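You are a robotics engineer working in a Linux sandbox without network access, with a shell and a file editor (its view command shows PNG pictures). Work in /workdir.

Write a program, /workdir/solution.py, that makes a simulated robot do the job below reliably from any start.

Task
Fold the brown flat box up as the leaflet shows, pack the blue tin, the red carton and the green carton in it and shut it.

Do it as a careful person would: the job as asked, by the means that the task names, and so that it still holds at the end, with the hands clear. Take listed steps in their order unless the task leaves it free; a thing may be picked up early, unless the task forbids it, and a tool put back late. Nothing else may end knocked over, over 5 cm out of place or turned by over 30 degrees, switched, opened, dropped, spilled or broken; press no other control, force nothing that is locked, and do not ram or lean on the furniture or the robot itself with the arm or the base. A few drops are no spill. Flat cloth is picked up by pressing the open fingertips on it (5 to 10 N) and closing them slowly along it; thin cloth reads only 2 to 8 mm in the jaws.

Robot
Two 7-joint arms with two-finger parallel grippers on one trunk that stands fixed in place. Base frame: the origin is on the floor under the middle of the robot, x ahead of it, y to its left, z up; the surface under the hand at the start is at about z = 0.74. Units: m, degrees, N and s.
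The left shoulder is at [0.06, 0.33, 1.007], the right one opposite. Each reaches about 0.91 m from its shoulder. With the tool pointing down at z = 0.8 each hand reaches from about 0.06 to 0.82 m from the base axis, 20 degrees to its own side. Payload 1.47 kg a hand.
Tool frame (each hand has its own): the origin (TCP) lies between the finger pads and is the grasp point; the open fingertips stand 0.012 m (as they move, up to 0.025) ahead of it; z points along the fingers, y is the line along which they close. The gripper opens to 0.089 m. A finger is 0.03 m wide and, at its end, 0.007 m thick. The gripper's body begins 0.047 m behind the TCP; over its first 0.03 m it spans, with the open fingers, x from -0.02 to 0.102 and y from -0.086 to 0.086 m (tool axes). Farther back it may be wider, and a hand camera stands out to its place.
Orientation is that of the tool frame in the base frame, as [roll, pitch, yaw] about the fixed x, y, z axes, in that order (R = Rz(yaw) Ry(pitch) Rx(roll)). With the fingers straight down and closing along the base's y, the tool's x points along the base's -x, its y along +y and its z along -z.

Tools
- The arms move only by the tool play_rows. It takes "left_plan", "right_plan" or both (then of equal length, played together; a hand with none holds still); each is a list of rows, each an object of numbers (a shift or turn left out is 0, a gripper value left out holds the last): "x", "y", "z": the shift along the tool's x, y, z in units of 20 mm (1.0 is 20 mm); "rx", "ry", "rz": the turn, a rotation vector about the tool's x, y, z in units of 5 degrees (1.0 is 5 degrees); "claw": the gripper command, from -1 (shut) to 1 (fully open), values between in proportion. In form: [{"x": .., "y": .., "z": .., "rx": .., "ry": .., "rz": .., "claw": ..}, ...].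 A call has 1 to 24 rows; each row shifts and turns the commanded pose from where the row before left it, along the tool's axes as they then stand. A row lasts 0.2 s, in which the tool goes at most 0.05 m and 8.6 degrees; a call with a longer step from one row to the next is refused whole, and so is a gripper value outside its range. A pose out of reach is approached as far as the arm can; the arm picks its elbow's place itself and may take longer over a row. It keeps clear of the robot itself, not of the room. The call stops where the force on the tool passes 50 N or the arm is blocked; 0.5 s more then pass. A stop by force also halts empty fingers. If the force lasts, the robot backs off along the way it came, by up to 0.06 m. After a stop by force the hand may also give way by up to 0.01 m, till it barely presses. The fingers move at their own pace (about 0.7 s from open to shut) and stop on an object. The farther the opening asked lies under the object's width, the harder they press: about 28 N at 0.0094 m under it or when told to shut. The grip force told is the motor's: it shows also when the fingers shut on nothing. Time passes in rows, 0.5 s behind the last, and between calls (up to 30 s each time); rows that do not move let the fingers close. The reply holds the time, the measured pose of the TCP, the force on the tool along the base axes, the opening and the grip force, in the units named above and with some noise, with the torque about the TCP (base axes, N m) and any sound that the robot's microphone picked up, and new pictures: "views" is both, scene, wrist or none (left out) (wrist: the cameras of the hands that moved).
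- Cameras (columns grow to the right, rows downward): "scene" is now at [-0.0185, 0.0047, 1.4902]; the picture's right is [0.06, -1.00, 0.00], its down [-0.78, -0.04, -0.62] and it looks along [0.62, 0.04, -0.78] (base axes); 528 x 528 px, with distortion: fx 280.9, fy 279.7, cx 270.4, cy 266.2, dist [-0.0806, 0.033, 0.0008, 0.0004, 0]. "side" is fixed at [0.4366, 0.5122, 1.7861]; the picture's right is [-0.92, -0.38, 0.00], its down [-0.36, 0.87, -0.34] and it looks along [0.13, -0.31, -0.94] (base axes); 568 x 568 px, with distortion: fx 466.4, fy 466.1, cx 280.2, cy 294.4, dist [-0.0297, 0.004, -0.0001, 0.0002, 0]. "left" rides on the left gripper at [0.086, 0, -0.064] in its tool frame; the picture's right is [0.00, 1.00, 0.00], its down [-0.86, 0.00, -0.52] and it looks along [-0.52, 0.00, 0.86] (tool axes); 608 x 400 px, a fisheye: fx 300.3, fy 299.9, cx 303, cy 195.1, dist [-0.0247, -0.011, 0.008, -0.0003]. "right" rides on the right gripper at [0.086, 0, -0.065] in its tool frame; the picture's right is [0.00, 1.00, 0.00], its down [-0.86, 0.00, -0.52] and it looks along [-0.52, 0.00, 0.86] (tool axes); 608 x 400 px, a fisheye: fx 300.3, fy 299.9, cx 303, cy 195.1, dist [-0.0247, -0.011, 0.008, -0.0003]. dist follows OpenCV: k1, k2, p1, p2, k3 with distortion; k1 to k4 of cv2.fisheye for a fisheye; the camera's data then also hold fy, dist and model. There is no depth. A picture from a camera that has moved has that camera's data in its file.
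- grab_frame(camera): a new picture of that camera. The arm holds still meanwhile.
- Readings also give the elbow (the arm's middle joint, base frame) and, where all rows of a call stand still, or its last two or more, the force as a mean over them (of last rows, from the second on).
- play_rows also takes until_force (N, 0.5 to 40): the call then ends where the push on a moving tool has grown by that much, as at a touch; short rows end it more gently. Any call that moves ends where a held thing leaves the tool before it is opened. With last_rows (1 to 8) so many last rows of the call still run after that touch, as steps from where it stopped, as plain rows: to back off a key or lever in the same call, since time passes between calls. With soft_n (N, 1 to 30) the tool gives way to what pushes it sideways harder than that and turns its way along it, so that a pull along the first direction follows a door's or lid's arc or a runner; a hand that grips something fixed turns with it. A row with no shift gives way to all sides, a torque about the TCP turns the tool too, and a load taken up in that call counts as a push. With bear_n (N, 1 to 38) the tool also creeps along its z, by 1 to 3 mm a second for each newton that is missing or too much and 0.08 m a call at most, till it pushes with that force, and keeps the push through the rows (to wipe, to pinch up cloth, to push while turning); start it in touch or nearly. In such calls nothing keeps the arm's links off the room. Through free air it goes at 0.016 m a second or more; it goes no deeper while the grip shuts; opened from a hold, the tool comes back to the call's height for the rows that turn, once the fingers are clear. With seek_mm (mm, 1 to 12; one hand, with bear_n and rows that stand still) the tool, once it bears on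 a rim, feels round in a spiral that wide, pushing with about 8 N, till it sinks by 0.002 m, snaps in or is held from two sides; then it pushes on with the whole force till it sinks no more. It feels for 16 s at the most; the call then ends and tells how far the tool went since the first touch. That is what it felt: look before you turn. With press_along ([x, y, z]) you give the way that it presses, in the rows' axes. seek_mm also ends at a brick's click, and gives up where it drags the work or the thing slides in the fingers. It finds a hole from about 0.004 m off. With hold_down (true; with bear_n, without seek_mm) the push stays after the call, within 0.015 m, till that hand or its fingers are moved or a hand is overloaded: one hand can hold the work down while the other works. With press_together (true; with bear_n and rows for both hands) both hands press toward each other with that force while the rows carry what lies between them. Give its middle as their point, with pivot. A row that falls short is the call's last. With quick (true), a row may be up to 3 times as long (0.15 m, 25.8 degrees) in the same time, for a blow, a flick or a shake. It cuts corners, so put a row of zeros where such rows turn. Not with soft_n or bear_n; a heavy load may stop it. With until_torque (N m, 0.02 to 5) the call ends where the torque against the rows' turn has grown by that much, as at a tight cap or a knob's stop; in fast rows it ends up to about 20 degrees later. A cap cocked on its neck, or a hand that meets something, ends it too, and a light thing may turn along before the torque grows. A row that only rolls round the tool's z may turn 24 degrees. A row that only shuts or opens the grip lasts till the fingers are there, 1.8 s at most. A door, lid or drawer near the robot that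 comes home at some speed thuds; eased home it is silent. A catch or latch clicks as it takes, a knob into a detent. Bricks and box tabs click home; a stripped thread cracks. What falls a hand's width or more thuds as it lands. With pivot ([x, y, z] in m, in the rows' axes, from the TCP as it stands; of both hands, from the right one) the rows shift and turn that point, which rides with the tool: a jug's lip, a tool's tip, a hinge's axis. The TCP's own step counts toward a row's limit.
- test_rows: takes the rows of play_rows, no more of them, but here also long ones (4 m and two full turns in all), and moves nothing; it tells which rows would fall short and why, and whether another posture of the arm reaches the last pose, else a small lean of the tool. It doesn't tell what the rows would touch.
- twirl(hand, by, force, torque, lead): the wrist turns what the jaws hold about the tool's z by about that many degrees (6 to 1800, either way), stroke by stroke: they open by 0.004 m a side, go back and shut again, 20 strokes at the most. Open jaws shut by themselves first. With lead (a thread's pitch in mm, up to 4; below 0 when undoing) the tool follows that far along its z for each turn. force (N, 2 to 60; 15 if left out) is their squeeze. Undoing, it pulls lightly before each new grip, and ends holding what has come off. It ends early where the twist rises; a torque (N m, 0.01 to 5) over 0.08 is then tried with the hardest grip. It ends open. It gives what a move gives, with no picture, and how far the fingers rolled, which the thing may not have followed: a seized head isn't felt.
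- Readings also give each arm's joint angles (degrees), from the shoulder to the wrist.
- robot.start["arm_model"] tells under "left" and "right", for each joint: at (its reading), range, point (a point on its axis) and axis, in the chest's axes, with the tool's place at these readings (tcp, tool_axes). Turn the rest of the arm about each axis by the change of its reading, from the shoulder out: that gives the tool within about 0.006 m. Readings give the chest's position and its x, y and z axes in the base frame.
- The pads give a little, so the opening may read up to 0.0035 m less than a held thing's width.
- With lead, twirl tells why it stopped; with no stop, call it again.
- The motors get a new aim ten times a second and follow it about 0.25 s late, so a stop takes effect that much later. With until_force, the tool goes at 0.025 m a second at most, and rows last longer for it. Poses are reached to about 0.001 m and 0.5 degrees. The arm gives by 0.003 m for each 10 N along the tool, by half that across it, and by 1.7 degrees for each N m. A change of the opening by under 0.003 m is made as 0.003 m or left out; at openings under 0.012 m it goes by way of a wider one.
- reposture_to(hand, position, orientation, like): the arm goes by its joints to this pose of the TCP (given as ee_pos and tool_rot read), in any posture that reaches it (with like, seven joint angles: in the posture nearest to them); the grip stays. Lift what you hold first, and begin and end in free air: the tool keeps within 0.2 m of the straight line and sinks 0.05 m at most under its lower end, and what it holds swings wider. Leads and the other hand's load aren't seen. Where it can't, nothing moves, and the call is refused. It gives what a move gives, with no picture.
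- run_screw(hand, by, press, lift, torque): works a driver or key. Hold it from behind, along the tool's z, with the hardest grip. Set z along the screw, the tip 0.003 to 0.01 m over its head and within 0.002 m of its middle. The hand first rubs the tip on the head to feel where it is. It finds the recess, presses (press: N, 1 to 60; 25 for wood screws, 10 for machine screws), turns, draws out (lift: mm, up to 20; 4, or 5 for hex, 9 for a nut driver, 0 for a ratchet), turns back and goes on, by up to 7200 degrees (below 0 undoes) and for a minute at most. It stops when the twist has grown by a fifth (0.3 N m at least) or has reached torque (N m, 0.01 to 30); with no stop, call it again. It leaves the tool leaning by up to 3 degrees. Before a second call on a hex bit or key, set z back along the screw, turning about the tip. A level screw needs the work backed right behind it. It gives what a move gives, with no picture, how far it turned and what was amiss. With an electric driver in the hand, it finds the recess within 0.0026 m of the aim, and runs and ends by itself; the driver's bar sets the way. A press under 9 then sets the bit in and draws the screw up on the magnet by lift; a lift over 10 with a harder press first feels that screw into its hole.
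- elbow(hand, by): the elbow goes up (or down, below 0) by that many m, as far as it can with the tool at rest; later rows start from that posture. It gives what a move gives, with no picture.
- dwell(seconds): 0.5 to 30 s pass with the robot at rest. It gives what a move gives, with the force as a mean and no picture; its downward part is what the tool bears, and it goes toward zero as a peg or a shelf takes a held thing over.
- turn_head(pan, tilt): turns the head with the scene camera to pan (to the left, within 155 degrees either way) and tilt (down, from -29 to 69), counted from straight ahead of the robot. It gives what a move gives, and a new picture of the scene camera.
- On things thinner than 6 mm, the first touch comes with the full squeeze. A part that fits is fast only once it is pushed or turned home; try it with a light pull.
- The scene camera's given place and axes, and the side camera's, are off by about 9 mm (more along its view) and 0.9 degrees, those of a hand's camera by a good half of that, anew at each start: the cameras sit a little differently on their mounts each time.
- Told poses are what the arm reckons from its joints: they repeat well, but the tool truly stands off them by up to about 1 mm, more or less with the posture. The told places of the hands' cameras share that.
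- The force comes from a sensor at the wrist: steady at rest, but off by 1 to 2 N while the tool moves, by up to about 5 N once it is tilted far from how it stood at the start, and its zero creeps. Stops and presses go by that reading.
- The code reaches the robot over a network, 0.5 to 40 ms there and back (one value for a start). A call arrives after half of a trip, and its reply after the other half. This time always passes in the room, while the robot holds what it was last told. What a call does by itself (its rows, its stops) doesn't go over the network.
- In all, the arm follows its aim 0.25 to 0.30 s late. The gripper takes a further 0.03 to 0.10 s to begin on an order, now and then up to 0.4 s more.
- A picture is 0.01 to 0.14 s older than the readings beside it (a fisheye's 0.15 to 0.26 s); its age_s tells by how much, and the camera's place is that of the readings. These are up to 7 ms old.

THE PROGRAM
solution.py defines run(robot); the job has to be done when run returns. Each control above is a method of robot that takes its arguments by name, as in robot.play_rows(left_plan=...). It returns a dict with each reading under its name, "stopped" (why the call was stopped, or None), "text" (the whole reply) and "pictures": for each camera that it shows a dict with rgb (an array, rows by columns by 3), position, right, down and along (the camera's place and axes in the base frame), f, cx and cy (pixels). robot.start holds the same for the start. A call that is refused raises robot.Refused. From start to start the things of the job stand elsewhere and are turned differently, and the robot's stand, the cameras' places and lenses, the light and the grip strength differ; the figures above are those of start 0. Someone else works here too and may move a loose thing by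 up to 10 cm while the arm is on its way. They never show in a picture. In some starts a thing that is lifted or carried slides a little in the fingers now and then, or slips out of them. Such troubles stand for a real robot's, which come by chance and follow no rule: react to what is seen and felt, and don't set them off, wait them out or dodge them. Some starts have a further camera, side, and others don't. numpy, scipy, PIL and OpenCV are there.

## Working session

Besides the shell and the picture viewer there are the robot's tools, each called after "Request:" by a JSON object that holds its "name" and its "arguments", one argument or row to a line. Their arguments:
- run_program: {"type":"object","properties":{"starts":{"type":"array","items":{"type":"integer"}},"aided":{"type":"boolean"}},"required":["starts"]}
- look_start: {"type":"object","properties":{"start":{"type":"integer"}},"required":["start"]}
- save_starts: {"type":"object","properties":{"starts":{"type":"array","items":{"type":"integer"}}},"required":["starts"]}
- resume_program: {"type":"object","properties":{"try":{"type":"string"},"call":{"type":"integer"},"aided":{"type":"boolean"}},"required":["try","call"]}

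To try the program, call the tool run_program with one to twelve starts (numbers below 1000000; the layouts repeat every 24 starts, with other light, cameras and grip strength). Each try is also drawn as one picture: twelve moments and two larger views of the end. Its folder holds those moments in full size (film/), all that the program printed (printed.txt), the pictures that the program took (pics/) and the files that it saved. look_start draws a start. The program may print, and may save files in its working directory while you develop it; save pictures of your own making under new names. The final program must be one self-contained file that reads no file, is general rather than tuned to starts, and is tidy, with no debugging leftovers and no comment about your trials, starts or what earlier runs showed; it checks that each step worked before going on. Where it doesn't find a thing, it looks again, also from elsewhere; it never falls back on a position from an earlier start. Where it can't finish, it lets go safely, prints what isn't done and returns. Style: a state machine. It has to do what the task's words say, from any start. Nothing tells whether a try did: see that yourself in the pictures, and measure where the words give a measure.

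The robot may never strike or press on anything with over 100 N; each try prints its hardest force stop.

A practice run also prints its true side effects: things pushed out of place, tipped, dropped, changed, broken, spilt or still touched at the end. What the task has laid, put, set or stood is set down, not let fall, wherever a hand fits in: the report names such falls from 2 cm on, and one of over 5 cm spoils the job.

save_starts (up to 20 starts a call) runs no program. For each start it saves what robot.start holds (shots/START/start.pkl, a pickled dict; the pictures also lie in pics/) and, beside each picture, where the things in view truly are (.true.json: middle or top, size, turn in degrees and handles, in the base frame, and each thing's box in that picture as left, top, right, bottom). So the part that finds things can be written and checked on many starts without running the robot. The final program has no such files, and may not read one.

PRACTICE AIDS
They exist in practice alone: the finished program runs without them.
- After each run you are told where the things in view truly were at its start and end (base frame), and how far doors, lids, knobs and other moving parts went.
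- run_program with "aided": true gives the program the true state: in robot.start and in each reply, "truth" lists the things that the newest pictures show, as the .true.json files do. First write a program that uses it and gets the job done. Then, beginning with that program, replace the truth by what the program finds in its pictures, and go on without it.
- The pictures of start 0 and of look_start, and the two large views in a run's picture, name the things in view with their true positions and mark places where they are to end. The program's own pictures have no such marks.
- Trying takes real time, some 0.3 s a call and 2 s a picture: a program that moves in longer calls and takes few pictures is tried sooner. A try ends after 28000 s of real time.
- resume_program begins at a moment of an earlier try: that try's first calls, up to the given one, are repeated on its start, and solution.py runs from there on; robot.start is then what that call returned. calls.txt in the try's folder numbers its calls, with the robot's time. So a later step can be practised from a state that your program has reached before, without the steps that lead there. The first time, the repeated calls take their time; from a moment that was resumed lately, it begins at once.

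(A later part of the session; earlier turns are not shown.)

```bash
cd /workdir; cat src/a_base.py src/b_motion.py src/c_box.py
```

```text
"""Folds a flat mailer box, packs three goods in it and shuts it.

Lengths are in mm, angles in degrees and forces in N. Poses are 4 x 4 matrices.
The box's own frame has its origin on the table under the middle of the floor
panel, y toward the lid and x toward the side that lies far from the robot.
"""
from contextlib import suppress
from itertools import product, zip_longest

import cv2
import numpy as np
from scipy.spatial.transform import Rotation

X, Y, Z = np.eye(3)


# ---------------------------------------------------------------- geometry

def sin(angle):
    return np.sin(np.radians(angle))


def cos(angle):
    return np.cos(np.radians(angle))


def wrap(angle):
    return (angle + 180) % 360 - 180


def heading(vector):
    return np.degrees(np.arctan2(vector[1], vector[0]))


def level(angle):
    """The level unit vector with that heading."""
    return np.array([cos(angle), sin(angle), 0.0 * angle])


def frame(axes=np.eye(3), origin=(0, 0, 0)):
    pose = np.eye(4)
    pose[:3, :3], pose[:3, 3] = axes, origin
    return pose


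def shift(*vector):
    return frame(origin=np.ravel(vector))


def turn(axis, angle, about=(0, 0, 0)):
    axes = Rotation.from_rotvec(np.radians(angle) * np.asarray(axis, float)).as_matrix()
    return frame(axes, about - axes @ about)


def carry(pose, points):
    return np.asarray(points, float) @ pose[:3, :3].T + pose[:3, 3]


def difference(start, end):
    """The shift and the rotation vector from one pose to another, in the first one's axes."""
    step = np.linalg.inv(start) @ end
    return step[:3, 3], np.degrees(Rotation.from_matrix(step[:3, :3]).as_rotvec())


def pointing(camera, lean=0, toward=0):
    """A hand that points down, its camera on one heading and its body leaning toward another."""
    down = frame(np.column_stack([level(camera), level(camera - 90), -Z]))
    return turn(level(toward + 90), lean) @ down


def tip_ahead(opening):
    """How far the fingertips stand ahead of the TCP."""
    return np.sqrt(55 ** 2 - (opening / 2 - 9) ** 2) - 29.9


TIP = tip_ahead(0)
FINGER = 15           # half a finger's width
OPEN = 89
WRIST = 247           # from the TCP back to the wrist
WRIST_OFFSET = 76     # and from there across to the forearm's end


def place(point, attitude, spot=(0, 0, TIP)):
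    """The pose with that attitude which brings a spot of the hand to a point."""
    axes = attitude[:3, :3]
    return frame(axes, np.asarray(point, float) - axes @ spot)


def foremost(attitude, direction):
    """The spot of the shut fingertips that meets first what lies in that direction."""
    across = np.clip(3 * np.asarray(direction) @ attitude[:3, :2], -1, 1)
    return (FINGER * across[0], 6.5 * across[1], TIP)


def aligned(x, z):
    return frame(np.column_stack([x, np.cross(z, x), z]))


# ------------------------------------------------------------------ motion

class Trouble(Exception):
    """A step did not go as it should."""


class LostHold(Trouble):
    """What was between the fingers has left them."""


def check(fact, trouble):
    if not fact:
        raise Trouble(trouble)


class Hand:
    """One arm: its readings, the pose that it was last sent to, and its moves."""

    def __init__(self, body, side):
        self.body, self.side = body, side
        self.outward = 1 if side == "left" else -1
        chest = np.array(body.reading["chest position"])
        self.shoulder = 1000 * (chest + body.reading["arm_model"][side]["point"][0])
        self.aim = self.pose
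        self.pressing = False

    def read(self, name):
        return self.body.reading[f"{self.side}_{name}"]

    @property
    def pose(self):
        axes = Rotation.from_euler("xyz", self.read("tool_rot"), degrees=True).as_matrix()
        return frame(axes, 1000 * np.array(self.read("ee_pos")))

    @property
    def force(self):
        return np.array(self.read("contact_force"))

    @property
    def opening(self):
        return 1000 * self.read("grip_width")

    @property
    def height(self):
        """How far the fingertips are above the table."""
        return carry(self.pose, (0, 0, tip_ahead(self.opening)))[2] - TABLE

    def rows(self, path, step=45, spin=8.4, openings=()):
        """Rows through the poses. The jaws set out for each opening as its pose is reached."""
        rows, last = [], self.aim
        for goal, opening in zip_longest(path, openings):
            move, twist = difference(last, goal)
            count = int(np.ceil(max(np.linalg.norm(move) / step, np.linalg.norm(twist) / spin, 1)))
            back = Rotation.from_rotvec(-np.radians(twist) / count).as_matrix()
            for _ in range(count):
                values = np.r_[move / count / 20, twist / count / 5]
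                rows.append(dict(zip(("x", "y", "z", "rx", "ry", "rz"), values.tolist())))
                move = back @ move
            if opening is not None:
                rows[-1]["claw"] = float(np.clip(2 * opening / OPEN - 1, -1, 1))
            last = goal
        return rows

    def arrive(self, goal):
        """Makes sure that the hand is at its goal, as far as it doesn't give way to a load."""
        move, twist = difference(self.pose, goal)
        slack = np.linalg.norm(self.force)
        there = np.linalg.norm(move) < 8 + slack and np.linalg.norm(twist) < 3 + slack / 5
        self.aim = goal if there else self.pose
        check(there, f"the {self.side} hand fell short of a pose")

    def move(self, path, step=45, spin=8.4, openings=()):
        """Goes through the poses, by at most a step and a spin a row."""
        self.body.play({self: self.rows(path, step, spin, openings)})
        self.arrive(path[-1])

    def feel(self, goal, force, step=3):
        """Goes toward a goal till it meets a force. True if it did."""
        if self.body.play({self: self.rows([goal], step)}, until_force=force):
            return True
        self.arrive(goal)
        return False

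    def grip(self, opening):
        self.move([self.aim], openings=[opening])

    def press(self, force, direction=-Z):
        """Bears down on what the hand touches, and goes on doing so while the other one works."""
        self.body.play({self: [{}] * 4}, bear_n=force, hold_down=True,
                       press_along=(direction @ self.pose[:3, :3]).tolist())
        self.pressing = True

    def release(self):
        if self.pressing:
            self.aim = self.pose
            self.body.play({self: self.rows([shift(0, 0, 35) @ self.aim], 12)})
            self.aim = self.pose

    def bearing(self, pose):
        """The heading of the wrist from the shoulder."""
        return heading(carry(pose, (0, 0, -WRIST)) - self.shoulder)

    def split(self, pose):
        """A pose's lean as a rotation vector, its camera's heading, and that from the arm's."""
        tilt = np.cross(-Z, pose[:3, 2])
        tilt *= np.arctan2(np.linalg.norm(tilt), -pose[2, 2]) / max(np.linalg.norm(tilt), 1e-9)
        camera = heading(Rotation.from_rotvec(-tilt).apply(pose[:3, 0]))
        return tilt, camera, wrap(camera - self.bearing(pose))

    def way(self, start, goal):
        """Poses from one to another that turn the wrist the way in which it doesn't wind up."""
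        (tilt0, camera0, wrist0), (tilt1, camera1, wrist1) = self.split(start), self.split(goal)
        joint = self.read("joint angles")[6] * self.outward
        if abs(joint) > 100:
            wrist0 = joint + wrap(wrist0 - joint)
        roll = wrist1 - wrist0 + wrap(camera1 - camera0 - wrist1 + wrist0)
        count = int(np.ceil(max(np.linalg.norm(goal[:3, 3] - start[:3, 3]) / 42, 1,
                                np.hypot(roll, np.degrees(np.linalg.norm(tilt1 - tilt0))) / 7.8)))
        path = []
        for part in np.arange(1, count + 1) / count:
            lean = Rotation.from_rotvec(tilt0 + part * (tilt1 - tilt0)).as_matrix()
            path.append(frame(lean @ pointing(camera0 + part * roll)[:3, :3],
                              start[:3, 3] + part * (goal[:3, 3] - start[:3, 3])))
        return path

    def travel(self, goal, height, opening=None):
        """Up to a height above the table, across, and down to the goal."""
        self.release()
        start, over = (shift(0, 0, max(0, TABLE + height - pose[2, 3])) @ pose
                       for pose in (self.aim, goal))
        self.move([start, *self.way(start, over), goal], openings=[None, opening])


class Body:
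    """The robot: its two hands, its latest readings and what it has heard."""

    def __init__(self, robot):
        self.robot = robot
        self.reading = dict(robot.start)
        self.hands = self.left, self.right = Hand(self, "left"), Hand(self, "right")
        self.clicks = 0

    def call(self, name, **arguments):
        try:
            reply = getattr(self.robot, name)(**arguments)
        except self.robot.Refused as refusal:
            raise Trouble(f"{name} was refused: {refusal}") from None
        self.reading.update(reply)
        self.clicks += sum(line.count("click") for line in reply["text"].splitlines()
                           if line.startswith("heard"))
        if reply["stopped"]:
            for hand in self.hands:
                hand.aim = hand.pose
        return reply

    def play(self, plans, **options):
        """Plays rows for one hand or both. True if the force that was waited for ended them."""
        count = max(map(len, plans.values()))
        for hand in plans:
            hand.pressing = False
        for first in range(0, count, 24):
            part = {f"{hand.side}_plan": (rows + [{}] * count)[first:min(first + 24, count)]
                    for hand, rows in plans.items()}
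            stopped = self.call("play_rows", **part, **options)["stopped"]
            if stopped and "held thing" in stopped:
                raise LostHold(stopped)
            if stopped:
                check("as was asked" in stopped, stopped)
                return True
        return False

    def together(self, goals, opening=None):
        """Takes both hands through free air to their goals at once."""
        self.play({hand: hand.rows(hand.way(hand.aim, goal), openings=[opening])
                   for hand, goal in goals.items()})
        for hand, goal in goals.items():
            hand.arrive(goal)

    def wait(self, seconds):
        self.call("dwell", seconds=seconds)

    def views(self, *cameras):
        self.wait(0.5)
        return [View(camera, self.call("grab_frame", camera=camera)["pictures"][camera])
                for camera in cameras]


# ----------------------------------------------------------------- the box

TABLE = 740.0         # the height of its top
CARD = 3.0            # thickness
WALL = 48.0           # a wall's height, from hinge to edge
HINGE_X, HINGE_Y = 101.5, 81.6
EAR_Y, WING_X = 78.2, 97.2
TOP_Y, INNER_Y, INNER_END = -129.5, -136.4, -183.5
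LID_Y, FLAP_Y, FLAP_END = 129.7, 282.7, 322.7
NEAR, FAR, FRONT, BACK = -1, 1, -1, 1
SIDE = {NEAR: "near", FAR: "far"}
END = {FRONT: "front", BACK: "back"}
GOODS = {             # length, width and height; place in the box
    "blue tin": ((124, 56, 19), (0, 39)),
    "red carton": ((96, 46, 20), (-36, -28)),
    "green carton": ((62, 42, 18), (53, -28)),
}


def mirrored(half):
    return half + [(-x, y) for x, y in half[::-1]]


def list_panels():
    """Each panel's parent, a point on its hinge, the hinge's axis and its outline when flat."""
    panels = {
        "floor": (None, (0, 0), X, mirrored([(HINGE_X, -HINGE_Y), (HINGE_X, HINGE_Y)])),
        "front wall": ("floor", (0, -HINGE_Y), -X, mirrored([(102, TOP_Y), (102, -HINGE_Y)])),
        "wall top": ("front wall", (0, TOP_Y), -X, mirrored([(97.5, INNER_Y), (97.5, TOP_Y)])),
        "inner wall": ("wall top", (0, INNER_Y), -X, mirrored(
            [(41, INNER_END), (42, INNER_END - 2), (73, INNER_END - 2), (74, INNER_END),
             (97, INNER_END), (97, INNER_Y)])),
        "back wall": ("floor", (0, HINGE_Y), X, mirrored([(101.5, HINGE_Y), (101.5, LID_Y)])),
        "lid": ("back wall", (0, LID_Y), X, mirrored([(WING_X, LID_Y), (WING_X, FLAP_Y)])),
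        "flap": ("lid", (0, FLAP_Y), X, mirrored([(92, FLAP_Y), (81, FLAP_END)])),
    }
    for s, side in SIDE.items():
        def sided(outline):
            return [(s * x, y) for x, y in outline][::s]
        rim = HINGE_X + WALL
        panels[f"{side} side"] = ("floor", (s * HINGE_X, 0), -s * Y, sided(
            [(HINGE_X, -EAR_Y), (rim, -EAR_Y), (rim, EAR_Y), (HINGE_X, EAR_Y)]))
        for e, reach in ((FRONT, 137), (BACK, 132)):
            ear = [(103.5, EAR_Y), (148, EAR_Y), (148, reach - 19), (138, reach), (103.5, reach)]
            panels[f"{side} {END[e]} ear"] = (f"{side} side", (0, e * EAR_Y), e * X,
                                              sided([(x, e * y) for x, y in ear][::e]))
        panels[f"{side} wing"] = ("lid", (s * WING_X, 0), -s * Y, sided(
            [(WING_X, 135), (108, 139), (119, 148), (129, 162), (137.2, 179), (137.2, 261),
             (WING_X, 275)]))
    return panels


PANELS = list_panels()


def folding(name, angles):
    """The pose that takes a panel from the flat blank to where these folds put it."""
    parent, point, axis, _ = PANELS[name]
    if parent is None:
        return np.eye(4)
    return folding(parent, angles) @ turn(axis, angles.get(name, 0), (*point, CARD / 2))


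def standing(box):
    """The frame of a box: a dict of its x, y and yaw, and of its folds by their panels' names."""
    return shift(box["x"], box["y"], TABLE) @ turn(Z, box["yaw"])


def list_rim():
    """Points along all panels' outlines: their panels, places and outlines' directions."""
    rim = []
    for number, (_, _, _, outline) in enumerate(PANELS.values()):
        corners = np.array([(*corner, CARD / 2) for corner in outline])
        for start, end in zip(corners, np.roll(corners, -1, axis=0)):
            length = np.linalg.norm(end - start)
            for part in np.linspace(0, 1, int(length / 7) + 1, endpoint=False):
                along = (end - start) / length
                rim.append((number, start + part * (end - start), along * (part > 0)))
    return [np.array(column) for column in zip(*rim)]


RIM_PANEL, RIM, RIM_ALONG = list_rim()


def folded(box, panels, points):
    """Where points of the flat blank, each on the panel with that number, are on a box."""
    poses = standing(box) @ np.array([folding(name, box) for name in PANELS])
    return np.einsum("nij,...nj->...ni", poses[panels, :3, :3], points) + poses[panels, :3, 3]
```

```bash
cd /workdir; cat src/f_job.py
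```

```text
# ----------------------------------------------------------------- the job

PLACE = {"x": 6, "y": 6, "yaw": 2}                # how far a box may be from where it was left
LID = dict(PLACE, **{"lid": 12, "back wall": 12})

# How the floor is held down: the fingertip's spot, the hand's attitude and the force.
FROM_AFAR = (25, -10), pointing(-40, 27, 50), 32
FROM_THE_FRONT = (-25, -25), pointing(-85, 20, 230), 32
FROM_BEHIND = (0, 52), pointing(-20, 33, 90), 26


class Job:
    """The steps of the job. Each can be begun again once both hands have been taken clear."""

    def __init__(self, robot):
        self.body = Body(robot)
        self.left, self.right = self.body.hands
        self.sight = Sight()
        self.box = self.room = None
        self.attempt = 0
        self.source = None            # where the right hand took what it carries

    # .... moving and looking in the box's frame

    def at(self, point, attitude, spot=(0, 0, TIP)):
        return standing(self.box) @ place(point, attitude, spot)

    def go(self, hand, pose, opening=None):
        """Takes a hand over the top of the box to a pose."""
        top = folded(self.box, RIM_PANEL, RIM)[:, 2].max() - TABLE
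        hand.travel(pose, top + 55, opening)

    def spared(self, hand, camera, point):
        """The camera's heading nearest to this one that doesn't wind the wrist up to its stop."""
        wrist = hand.split(self.at(point, pointing(camera)))[2]
        return camera + np.clip(wrist, -162, 162) - wrist

    def look(self, hand, point, camera, doubts=PLACE, opening=None):
        """Measures the box with a hand's camera. Gives how far it is from where it was thought."""
        self.go(hand, self.at(point, pointing(self.spared(hand, camera, point))), opening)
        views = self.body.views(hand.side)
        box = self.sight.locate(views, self.box, doubts)
        hits, share = self.sight.support(views, box)
        check(hits > 25 and share > 0.4, "the box is not seen where it was")
        moved = np.hypot(box["x"] - self.box["x"], box["y"] - self.box["y"])
        self.box = box
        return moved

    def need(self, name, least, most=120):
        check(least <= self.box[name] <= most, f"the {name} stands at {self.box[name]:.0f} degrees")

    def hold(self, hand, spot, attitude, force):
        """Pins the box to the table with a fingertip on its floor."""
        if not hand.pressing:
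            self.go(hand, self.at((*spot, CARD + 12), attitude), opening=0)
            check(hand.feel(self.at((*spot, CARD - 7), attitude), 3), "no floor under the finger")
            hand.press(force)

    def slide(self, hand, site):
        """Slides the box, which the hand grips by a wall, to a site."""
        grip = np.linalg.inv(standing(self.box)) @ hand.aim
        path = [standing({name: self.box[name] + part * (site[name] - self.box[name])
                          for name in site}) @ grip for part in (0.25, 0.5, 0.75, 1)]
        hand.move(path, step=15, spin=4)
        self.box.update(site)

    def pry(self, hand, outward, hinge, length, along, camera, squeeze, angle):
        """Lifts a panel off the table by the friction of a fingertip pressed on its edge."""
        outward = level(outward)
        attitude = pointing(self.spared(hand, camera, outward * (hinge + length) + along))
        squeeze += 1.5 * self.attempt

        def at(reach, z):
            point = outward * (hinge + reach) + along + z * Z
            return self.at(point, attitude, foremost(attitude, -outward))

        self.go(hand, at(length - 8, 10), opening=0)
        free = hand.force[2]
        hand.move([at(length - 8, -1)], step=4)
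        check(hand.force[2] - free > 1, "no card under the finger")
        low = hand.height - CARD + 0.3
        hand.move([at(length - 8, 6), at(length + 5, 6), at(length + 5, low)], step=7)
        arc = [((length - squeeze) * cos(a), low + (length - squeeze / 2) * sin(a))
               for a in np.linspace(0, angle, 12)]
        hand.move([at(*arc[0])], step=4)
        hand.move([at(*point) for point in arc[1:]])
        reach, z = arc[-1]
        hand.move([at(reach + squeeze + 5, z), at(length + 5, z)], step=max(8, length / 8))

    def push_up(self, hand, outward, hinge, length, along, camera, top):
        """Pushes a panel whose edge is off the table upright. Gives the finger's poses."""
        outward = level(outward)
        attitude = pointing(self.spared(hand, camera, outward * (hinge + length) + along))

        def at(reach, z, aside=0):
            point = outward * (hinge + reach) + along + aside * Y + z * Z
            return self.at(point, attitude, foremost(attitude, -outward))

        hand.travel(at(length + 5, 3), 0, opening=0)
        hand.move([at((length - 2) * cos(a) + 1.5 * sin(a), np.clip(length * sin(a) - 10, 3, top))
                   for a in range(10, 91, 5)], step=20)
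        return at

    # .... the steps

    def stand_back(self):
        """Both arms to a known posture, clear of the head camera's view."""
        spots = {hand: np.array([330, 345 * hand.outward, TABLE + 380]) for hand in self.body.hands}
        self.body.together({hand: shift(spot) @ pointing(60 * hand.outward)
                            for hand, spot in spots.items()}, OPEN)
        for hand, spot in spots.items():
            self.body.call("reposture_to", hand=hand.side, position=(spot / 1000).tolist(),
                           orientation=[180, 0, 60 * hand.outward], like=[0, -45, 0, 130, 0, 90, 60])
            hand.aim = hand.pose

    def find_blank(self):
        self.stand_back()
        self.body.call("turn_head", pan=(10, -10, 30)[self.attempt % 3], tilt=58)
        views = self.body.views("scene")
        self.sight = Sight()
        flat = dict(dict.fromkeys(PANELS, 0.0), x=500, y=150, yaw=0)
        self.box = self.sight.search(views[0], flat, range(-180, 180, 3), 650)
        over = shift(np.clip(self.box["x"], 400, 540), np.clip(self.box["y"], 100, 220), TABLE)
        for poses in ((((0, 170, 200), 60), ((-20, -130, 200), -60)),
                      (((60, 110, 180), -30), ((-150, -120, 180), 160))):
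            self.body.together({hand: over @ place(point, pointing(camera))
                                for hand, (point, camera) in zip(self.body.hands, poses)})
            views += self.body.views("left", "right")
        self.box = self.sight.calibrate(views, self.box)
        check(min(self.sight.support([view], self.box)[1] for view in views) > 0.4,
              "the flat box is not found")
        self.room = Room(self.sight, views[0], self.box,
                         {hand.side: hand.shoulder for hand in self.body.hands})

    def fold_side(self, s):
        holder, hand = self.body.hands[::-s]
        name, outward = f"{SIDE[s]} side", 90 - 90 * s
        if s == NEAR:
            along, aside = -10, -35
            self.hold(holder, *FROM_AFAR)
        else:
            along, aside = -25, 55
            self.hold(holder, *FROM_THE_FRONT)
        moved = self.look(hand, (s * 160, along - 20, 70), 180, dict(PLACE, **{name: 5}))
        check(moved < 12, "the box has been moved")
        if self.box[name] < 18:
            self.pry(hand, outward, HINGE_X, WALL, along * Y, 180, 11, 55)
        camera = self.spared(hand, 180, (s * 85, aside, 0))
        at = self.push_up(hand, outward, HINGE_X, WALL, along * Y, camera, 36)

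        def over(a):
            return at(38 * cos(a) + 1.5 * sin(a), 1.5 + 38 * sin(a) - 1.5 * cos(a), aside - along)

        hand.move([at(1.5, 36, aside - along)] + [over(a) for a in (100, 110, 120, 130, 139)], step=15)
        self.body.wait(6)
        hand.move([over(a) for a in (120, 105, 90)] + [at(24, 38, aside - along)])
        self.box[name] = 78
        self.look(hand, (s * 135, 50 * s - 10, 80), 180 + 40 * s, dict(PLACE, **{name: 10}))
        self.need(name, 68, 95)

    def slide_blank(self):
        hand, site = self.right, self.room.site(self.box, FOLDING)
        self.go(self.left, standing(site) @ place((60, 220, 130), pointing(30)))
        self.go(hand, self.at((-HINGE_X - 4, -25, 20), pointing(90)), opening=45)
        hand.grip(0)
        check(1 < hand.opening < 6, "the near side is not between the fingers")
        self.box["x"], self.box["y"], _ = carry(standing(self.box), (-3, 0, 0))
        self.slide(hand, site)
        hand.grip(40)

    def fold_ear(self, s, e):
        name = f"{SIDE[s]} {END[e]} ear"
        if e == BACK:
            hand, most = self.left, 160
            camera, lean = (90, 15) if s == FAR else (0, 38)
            self.hold(self.right, *FROM_THE_FRONT)
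        else:
            hand, most, camera, lean = self.right, 145, -90, 15
            if not self.left.pressing:
                self.look(hand, (0, -150, 130), camera)
                self.hold(self.left, *FROM_BEHIND)
        attitude = turn(Y, 5 * s) @ pointing(self.spared(hand, camera, (s * 104, e * 150, 0)), lean, 90 * e)

        def at(a, back=0):
            along, normal = np.array([[-s * sin(a), e * cos(a), 0], [s * cos(a), e * sin(a), 0]])
            point = (s * 104, e * EAR_Y, 20) + 38 * along + (1.5 + back) * normal
            return self.at(point, attitude, foremost(attitude, -normal) * np.array([1, 1.7, 1]) - 5 * Z)

        self.go(hand, at(0, 18), opening=0)
        hand.move([at(a) for a in (*range(0, most - 9, 15), most - 7, most)])
        self.body.wait(5)
        pushing = hand.force
        hand.move([at(a) for a in (135, 120, 105, 90, 70)])
        check(np.linalg.norm(pushing - hand.force) > 0.5, f"the {name} was not felt")
        self.box[name] = 0.58 * most

    def raise_front(self):
        hand = self.right
        self.hold(self.left, *FROM_BEHIND)
        if self.box["front wall"] < 10:
            self.pry(hand, -90, HINGE_Y, 102, 0 * X, -90, 8, 42)
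        at = self.push_up(hand, -90, HINGE_Y, 102, 0 * X, -90, 82)
        hand.move([at(40, 82), at(95, 90)], step=15)
        self.box["front wall"] = 40
        self.look(hand, (0, -170, 150), -45, dict(PLACE, **{"front wall": 15, "inner wall": 3}), 50)
        self.need("front wall", 25, 60)

    def bend_inner_wall(self):
        """Breaks the crease of the inner wall, which the rolling alone wouldn't bend."""
        hand, rest = self.right, self.box["front wall"]
        self.hold(self.left, *FROM_BEHIND)

        def at(front, bend, back=0):
            inner = min(0.87 * bend, 100)
            folds = {"front wall": front, "wall top": bend - inner, "inner wall": inner}
            return (standing(self.box) @ folding("inner wall", folds)
                    @ place((-30, -156 - back, CARD / 2), aligned(X, Y)))

        begun = self.box["inner wall"] + self.box["wall top"]
        if begun < 50:
            self.go(hand, at(rest, begun, 40), opening=50)
            hand.move([at(rest, begun)], step=15)
            hand.grip(0)
            check(1 < hand.opening < 6, "the inner wall is not between the fingers")
            hand.move([at(rest * (1 - bend / 118), bend) for bend in np.linspace(begun, 120, 13)[1:]])
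            self.body.wait(5)
            hand.move([at(0.8 * (120 - bend), bend) for bend in range(112, 63, -8)])
            hand.grip(30)
            hand.move([at(44, 64, 45)], step=15)
            self.box.update({"front wall": 38, "inner wall": 66})

    def roll_over(self):
        """Takes the front wall and its inner wall between the fingers and closes them up."""
        hand = self.right
        self.hold(self.left, *FROM_BEHIND)

        def jaws(outer, inner):
            span = np.subtract(inner, outer)
            opening = np.linalg.norm(span)
            spot = (0, opening / 2, tip_ahead(opening))
            return self.at((55, *outer), pointing(0, heading(span), -90), spot), opening

        def coax(goal, opening=None):
            for _ in range(3):
                with suppress(Trouble):
                    return hand.move([goal], step=5, spin=5, openings=[opening])

        self.go(hand, jaws((-148, 33), (-104, 109))[0], opening=88)
        hand.move([jaws((-125, 20), (-81, 96))[0]], step=10)
        hand.move([jaws((-82, 27), (-38, 103))[0]], step=6)
        path, openings = zip(*[jaws((-82, 27), inner)
                               for inner in np.linspace((-38, 103), (-49, 78), 8)[1:]])
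        with suppress(LostHold):
            hand.move(path, step=2, spin=3, openings=openings)
        for tips in (((-82, 22), (-50, 58)), ((-82, 20), (-54, 40)),
                     ((-82.5, 20), (-60, 28)), ((-83, 19), (-67, 20))):
            goal, opening = jaws(*tips)
            coax(shift(0, 0, -4) @ goal)
            coax(hand.aim, opening)
        self.box.update({"front wall": 90, "wall top": 55, "inner wall": 122})
        self.left.release()
        coax(jaws((-83, 17), (-70, 17))[0])
        coax(hand.aim, 0)
        coax(hand.aim, 18)
        coax(jaws((-83, 8), (-73, 8))[0])
        coax(hand.aim, 0)
        check(7 < hand.opening < 13, "the front wall is not doubled between the fingers")
        coax(hand.aim, 13)
        self.latch(coax)

    def latch(self, coax):
        """One hand presses the rolled wall down while the other eases its tabs into their slots."""
        ridge = pointing(90, 25, 90)
        clicks = self.body.clicks
        self.go(self.left, self.at((-55, -76, 66), ridge))
        self.left.move([self.at((-55, -76, 56), ridge)], step=5)
        self.left.press(28)
        for opening in (14, 12, 16, 14):
            if self.body.clicks < clicks + 2:
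                coax(self.right.aim, 0)
                coax(self.right.aim, opening)
        self.left.release()
        check(self.body.clicks >= clicks + 2, "the tabs have not clicked home")
        self.box.update({"wall top": 81, "inner wall": 98, "near side": 89, "far side": 89,
                         "near front ear": 90, "far front ear": 90})

    def pinch_tray(self):
        """The right hand keeps the tray in place by its front wall."""
        hand, grip = self.right, self.at((0, -78, 12), pointing(0))
        way = np.linalg.norm(difference(hand.pose, grip)[0])
        if way > 12:
            hand.grip(24)
            hand.travel(grip, 110 * (way > 70))
        if hand.opening > 11:
            hand.grip(0)
        check(7 < hand.opening < 13, "the front wall is not between the fingers")

    def slide_tray(self):
        self.go(self.left, self.at((0, 200, 130), pointing(60)))
        self.pinch_tray()
        self.slide(self.right, self.room.site(self.box, LIDDING))

    def look_at_lid(self, *panels):
        top = folded(self.box, RIM_PANEL, RIM)[:, 2].max() - TABLE
        self.look(self.left, (40, 200, top + 110), 0, dict(LID, **dict.fromkeys(panels, 15)), 60)

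    def sweep_back_wall(self, seconds):
        """Goes in under the lid and pushes the back wall upright. Gives the finger's poses."""
        hand = self.left

        def at(y, z, lean=25):
            return self.at((0, y, z), pointing(90, lean, 90), (-FINGER, 0, TIP))

        def arc(a, radius, lean):
            return at(HINGE_Y + radius * cos(a), 1.5 + radius * sin(a), lean)

        end = carry(folding("lid", self.box), (0, FLAP_Y, 0))
        low = np.clip(end[2] - 22, 6, 60)
        start = max(heading((176, low)) + 4, 12)
        self.go(hand, at(end[1] + 45, low, 40), opening=0)
        hand.move([at(255, low, 40), arc(start, 176, 40), arc(25, 174, 40), arc(40, 170, 35),
                   arc(55, 165, 30), arc(70, 160, 25), arc(85, 150, 25), arc(88, 110, 25),
                   arc(86, 75, 25)], step=15)
        hand.move([at(84, 44)], step=10)
        self.body.wait(seconds)
        return at

    def raise_back(self):
        hand = self.left
        self.pinch_tray()
        self.look_at_lid()
        if carry(folding("lid", self.box), (0, FLAP_Y, 0))[2] < 30:
            self.pry(hand, 90, HINGE_Y, FLAP_END - HINGE_Y, 0 * X, 90, 5, 50)
            self.box.update({"back wall": 12, "lid": 10})
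            self.look_at_lid()
            check(carry(folding("lid", self.box), (0, FLAP_Y, 0))[2] > 30, "the lid has not lifted")
        at = self.sweep_back_wall(2)
        hand.move([at(100, 44, 30), at(135, 45, 35), at(230, 80, 35), at(300, 120)], step=20)
        self.box.update({"back wall": 40, "lid": 10})
        self.look_at_lid()
        self.need("back wall", 20)

    def on_lid(self, back, point, attitude, spot=(0, 0, TIP)):
        """A pose at a point of the flat lid, with the back wall at some angle."""
        folds = dict(self.box, **{"back wall": back})
        return standing(self.box) @ folding("lid", folds) @ place(point, attitude, spot)

    def bend_wing(self, s):
        hand, name = self.left, f"{SIDE[s]} wing"
        rest, begun = self.box["back wall"], max(self.box[name], 0)
        raised = max(rest, 72 - self.box["lid"])

        def at(a, back=0):
            late = np.clip((a - 70) / 55, 0, 1)
            tilt, wing = 6 + 29 * late, s * X * cos(a) + Z * sin(a)
            point = (s * WING_X, LID_Y + 122 - 8 * late + back, CARD / 2) + (27 + 5 * late) * wing
            return self.on_lid(np.interp(a, (begun, begun + 60), (rest, raised)), point, aligned(
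                Y * sin(tilt) - wing * cos(tilt), -Y * cos(tilt) - wing * sin(tilt)))

        if begun < 55:
            self.pinch_tray()
            self.go(hand, at(begun, 50), opening=60)
            hand.move([at(begun)], step=15)
            hand.grip(0)
            check(1 < hand.opening < 6, f"the {name} is not between the fingers")
            hand.move([at(a) for a in np.r_[np.arange(begun + 7, 71, 7), 75:131:5]])
            self.body.wait(2)
            hand.move([at(a) for a in range(123, 70, -7)])
            hand.grip(30)
            hand.move([at(74, 60)], step=15)
            self.box[name] = 72
            self.look_at_lid(name)
            self.need(name, 55)

    def bend_flap(self):
        hand = self.left
        rest, begun = self.box["back wall"], max(self.box["flap"], 0)

        def at(a, back, off=0):
            flap = Y * cos(a) + Z * sin(a)
            return self.on_lid(back, (55, FLAP_Y, CARD / 2) + (16 + off) * flap, aligned(X, -flap))

        def lowered(a):
            return max(10 - self.box["lid"], rest - (a - begun) / 2)

        if begun < 60:
            self.pinch_tray()
            self.go(hand, at(begun, rest, 45), opening=60)
            hand.move([at(begun, rest)], step=15)
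            hand.grip(0)
            check(1 < hand.opening < 6, "the flap is not between the fingers")
            hand.move([at(a, lowered(a)) for a in np.linspace(begun, 122, 18)[1:]])
            self.body.wait(5)
            hand.move([at(a, lowered(122) + 0.3 * (122 - a)) for a in range(115, 70, -7)])
            hand.grip(30)
            hand.move([at(73, lowered(122) + 15, 60)], step=15)
            self.box.update({"flap": 72, "back wall": 12})
            self.look_at_lid("flap")
            self.need("flap", 60)

    def flatten_wing(self, s):
        """Presses a wing down on the lid, so that it springs back no farther than upright."""
        hand, name, attitude = self.left, f"{SIDE[s]} wing", pointing(90)

        def at(a, raised, out=0):
            folds = {panel: raised * self.box[panel] for panel in ("back wall", "lid")}
            point = carry(folding("lid", folds), (s * (WING_X + out + 31 * cos(a) + 1.5 * sin(a)),
                                                  LID_Y + 85, 1.5 + 31 * sin(a) - 1.5 * cos(a)))
            return self.at(point, attitude, foremost(attitude, -s * X))

        self.pinch_tray()
        self.go(hand, at(min(self.box[name], 78), 1, 14), opening=0)
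        hand.move([at(90, 1), at(105, 0.7), at(120, 0.3), at(135, 0), at(148, 0, -2), at(160, 0, -3)],
                  step=8)
        self.body.wait(5)
        hand.move([at(135, 0), at(110, 0.5), at(90, 1), at(78, 1, 8)], step=15)
        self.box[name] = 90
        self.look_at_lid(name)
        self.need(name, 83)

    def seek(self, name):
        """Finds one of the goods, and leaves the right hand over it. Gives its middle and heading."""
        hand = self.right
        size = GOODS[name][0]
        found = self.room.goods.get(name)
        for _ in range(3):
            if found:
                camera = wrap(2 * (found[1] - 25)) / 2 + 25
                hand.travel(place((*found[0], TABLE + 90), pointing(camera)), 115, size[1] + 16)
                seen = self.sight.find_goods(self.body.views("right")[0], name, found[0], 180)
                if seen and np.linalg.norm(seen[0] - found[0]) < 25:
                    return seen
                found = seen
            else:
                hand.travel(place((330, -345, TABLE + 300), pointing(-60)), 115)
                for view in self.body.views("scene", "right"):
                    found = found or self.sight.find_goods(view, name, (450, -50), 400)
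            self.room.goods[name] = found
        raise Trouble(f"the {name} is not found")

    def set_down(self, pose):
        """Lowers what the right hand carries, from just above a pose, and leaves it there."""
        hand = self.right
        hand.feel(shift(0, 0, -8) @ pose, 2)
        hand.grip(hand.opening + 7)
        self.source = None
        hand.move([shift(0, 0, 90) @ pose], step=25)

    def pack(self, name):
        hand = self.right
        (_, width, height), spot = GOODS[name]
        tips = (0, 0, tip_ahead(width))
        if hand.opening < 20:
            hand.grip(30)
        self.go(self.left, self.at((0, 260, 200), pointing(60)))
        middle, yaw = self.seek(name)
        attitude = pointing(wrap(2 * (yaw - 25)) / 2 + 25)
        hand.move([place((*middle, TABLE + 32), attitude, tips)], step=25)
        hand.feel(place((*middle, TABLE - 2), attitude, tips), 2)
        check(hand.height < 11, f"the fingers don't go down beside the {name}")
        hand.move([place((*middle, TABLE + hand.height + height - 11), attitude, tips)], step=10)
        hand.grip(width - 7)
        check(abs(hand.opening - width) < 4, f"the {name} is not between the fingers")
        self.source = hand.aim
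        down = self.at((*spot, CARD + height - 11), pointing(0), tips)
        hand.travel(shift(0, 0, 10) @ down, 85)
        check(abs(hand.opening - width) < 4, f"the {name} has slipped out")
        self.set_down(down)
        seen = self.sight.find_goods(self.body.views("right")[0], name, down[:2, 3], 150)
        self.room.goods[name] = seen
        check(seen and np.linalg.norm(seen[0] - down[:2, 3]) < 7
              and abs(wrap(2 * (seen[1] - self.box["yaw"]))) < 12, f"the {name} is out of its place")

    def shut(self):
        left, right = self.body.hands

        def stop(y, z, lean):
            return self.at((0, y, z), pointing(-90, lean, -90), (-FINGER, 0, TIP))

        def closing(a):
            return at(HINGE_Y - 85 * sin(a) + 1.5 * cos(a), 49.5 + 85 * cos(a) + 1.5 * sin(a))

        self.look_at_lid()
        right.travel(stop(-77, 66, 35), 115, opening=0)
        check(right.feel(stop(-77, 44, 35), 3), "no front wall under the finger")
        right.press(22)
        right.release()
        right.move([stop(-69, 64, 35)])
        check(right.feel(stop(-69, 48, 35), 3), "no front wall under the finger")
        right.move([shift(0, 0, -4) @ right.aim])
        at = self.sweep_back_wall(5)
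        left.move([at(100, 44, 30), at(135, 60, 35), at(140, 110, 35), at(110, 125, 30), at(83, 130)],
                  step=15)
        left.move([closing(a) for a in range(5, 41, 5)])
        for a in (50, 60, 64):
            check(not left.feel(closing(a), 12, step=5), "the lid's wings don't go in")
        right.move([shift(0, 0, 3) @ right.aim, stop(-69, 58, 8)], step=5, spin=5)
        for a in (70, 75):
            check(not left.feel(closing(a), 12, step=5), "the flap doesn't go in")
        right.move([stop(-109, 83, 8)], step=10)
        left.move([closing(a) for a in (80, 84, 87)], step=4)
        self.body.wait(8)
        left.move([at(0, 70)], step=5)
        self.box.update({"back wall": 88, "lid": 89, "flap": 90})
        right.travel(self.at((-40, -220, 130), pointing(-60)), 115)
        self.look(left, (-20, 60, 150), 45, LID)
        check(self.box["back wall"] + self.box["lid"] > 172, "the lid stands open")

    # .... after trouble

    def let_go(self):
        """Puts back what is carried, lets go of the card and draws both hands out."""
        for hand in self.body.hands:
            hand.aim = hand.pose
        with suppress(Trouble):
            if self.source is not None:
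                self.right.travel(shift(0, 0, 10) @ self.source, 85)
                self.set_down(self.source)
        for hand in sorted(self.body.hands, key=lambda hand: hand.pressing):
            with suppress(Trouble):
                if 1 < hand.opening < 20:
                    hand.grip(hand.opening + 16)
            with suppress(Trouble):
                hand.move([hand.aim @ shift(0, 0, -np.clip(170 - hand.height, 0, 60))], step=15)
                hand.move([shift(0, 0, max(170 - hand.height, 0)) @ hand.aim], step=25)

    def find_again(self):
        """Looks for the box anew, first with the head camera and then from close by."""
        self.stand_back()
        self.box = self.sight.search(self.body.views("scene")[0], self.box,
                                     self.box["yaw"] + np.arange(-39, 40, 3), 150)
        self.look(self.right, (-20, -60, 200), -30, ROUGH)
```

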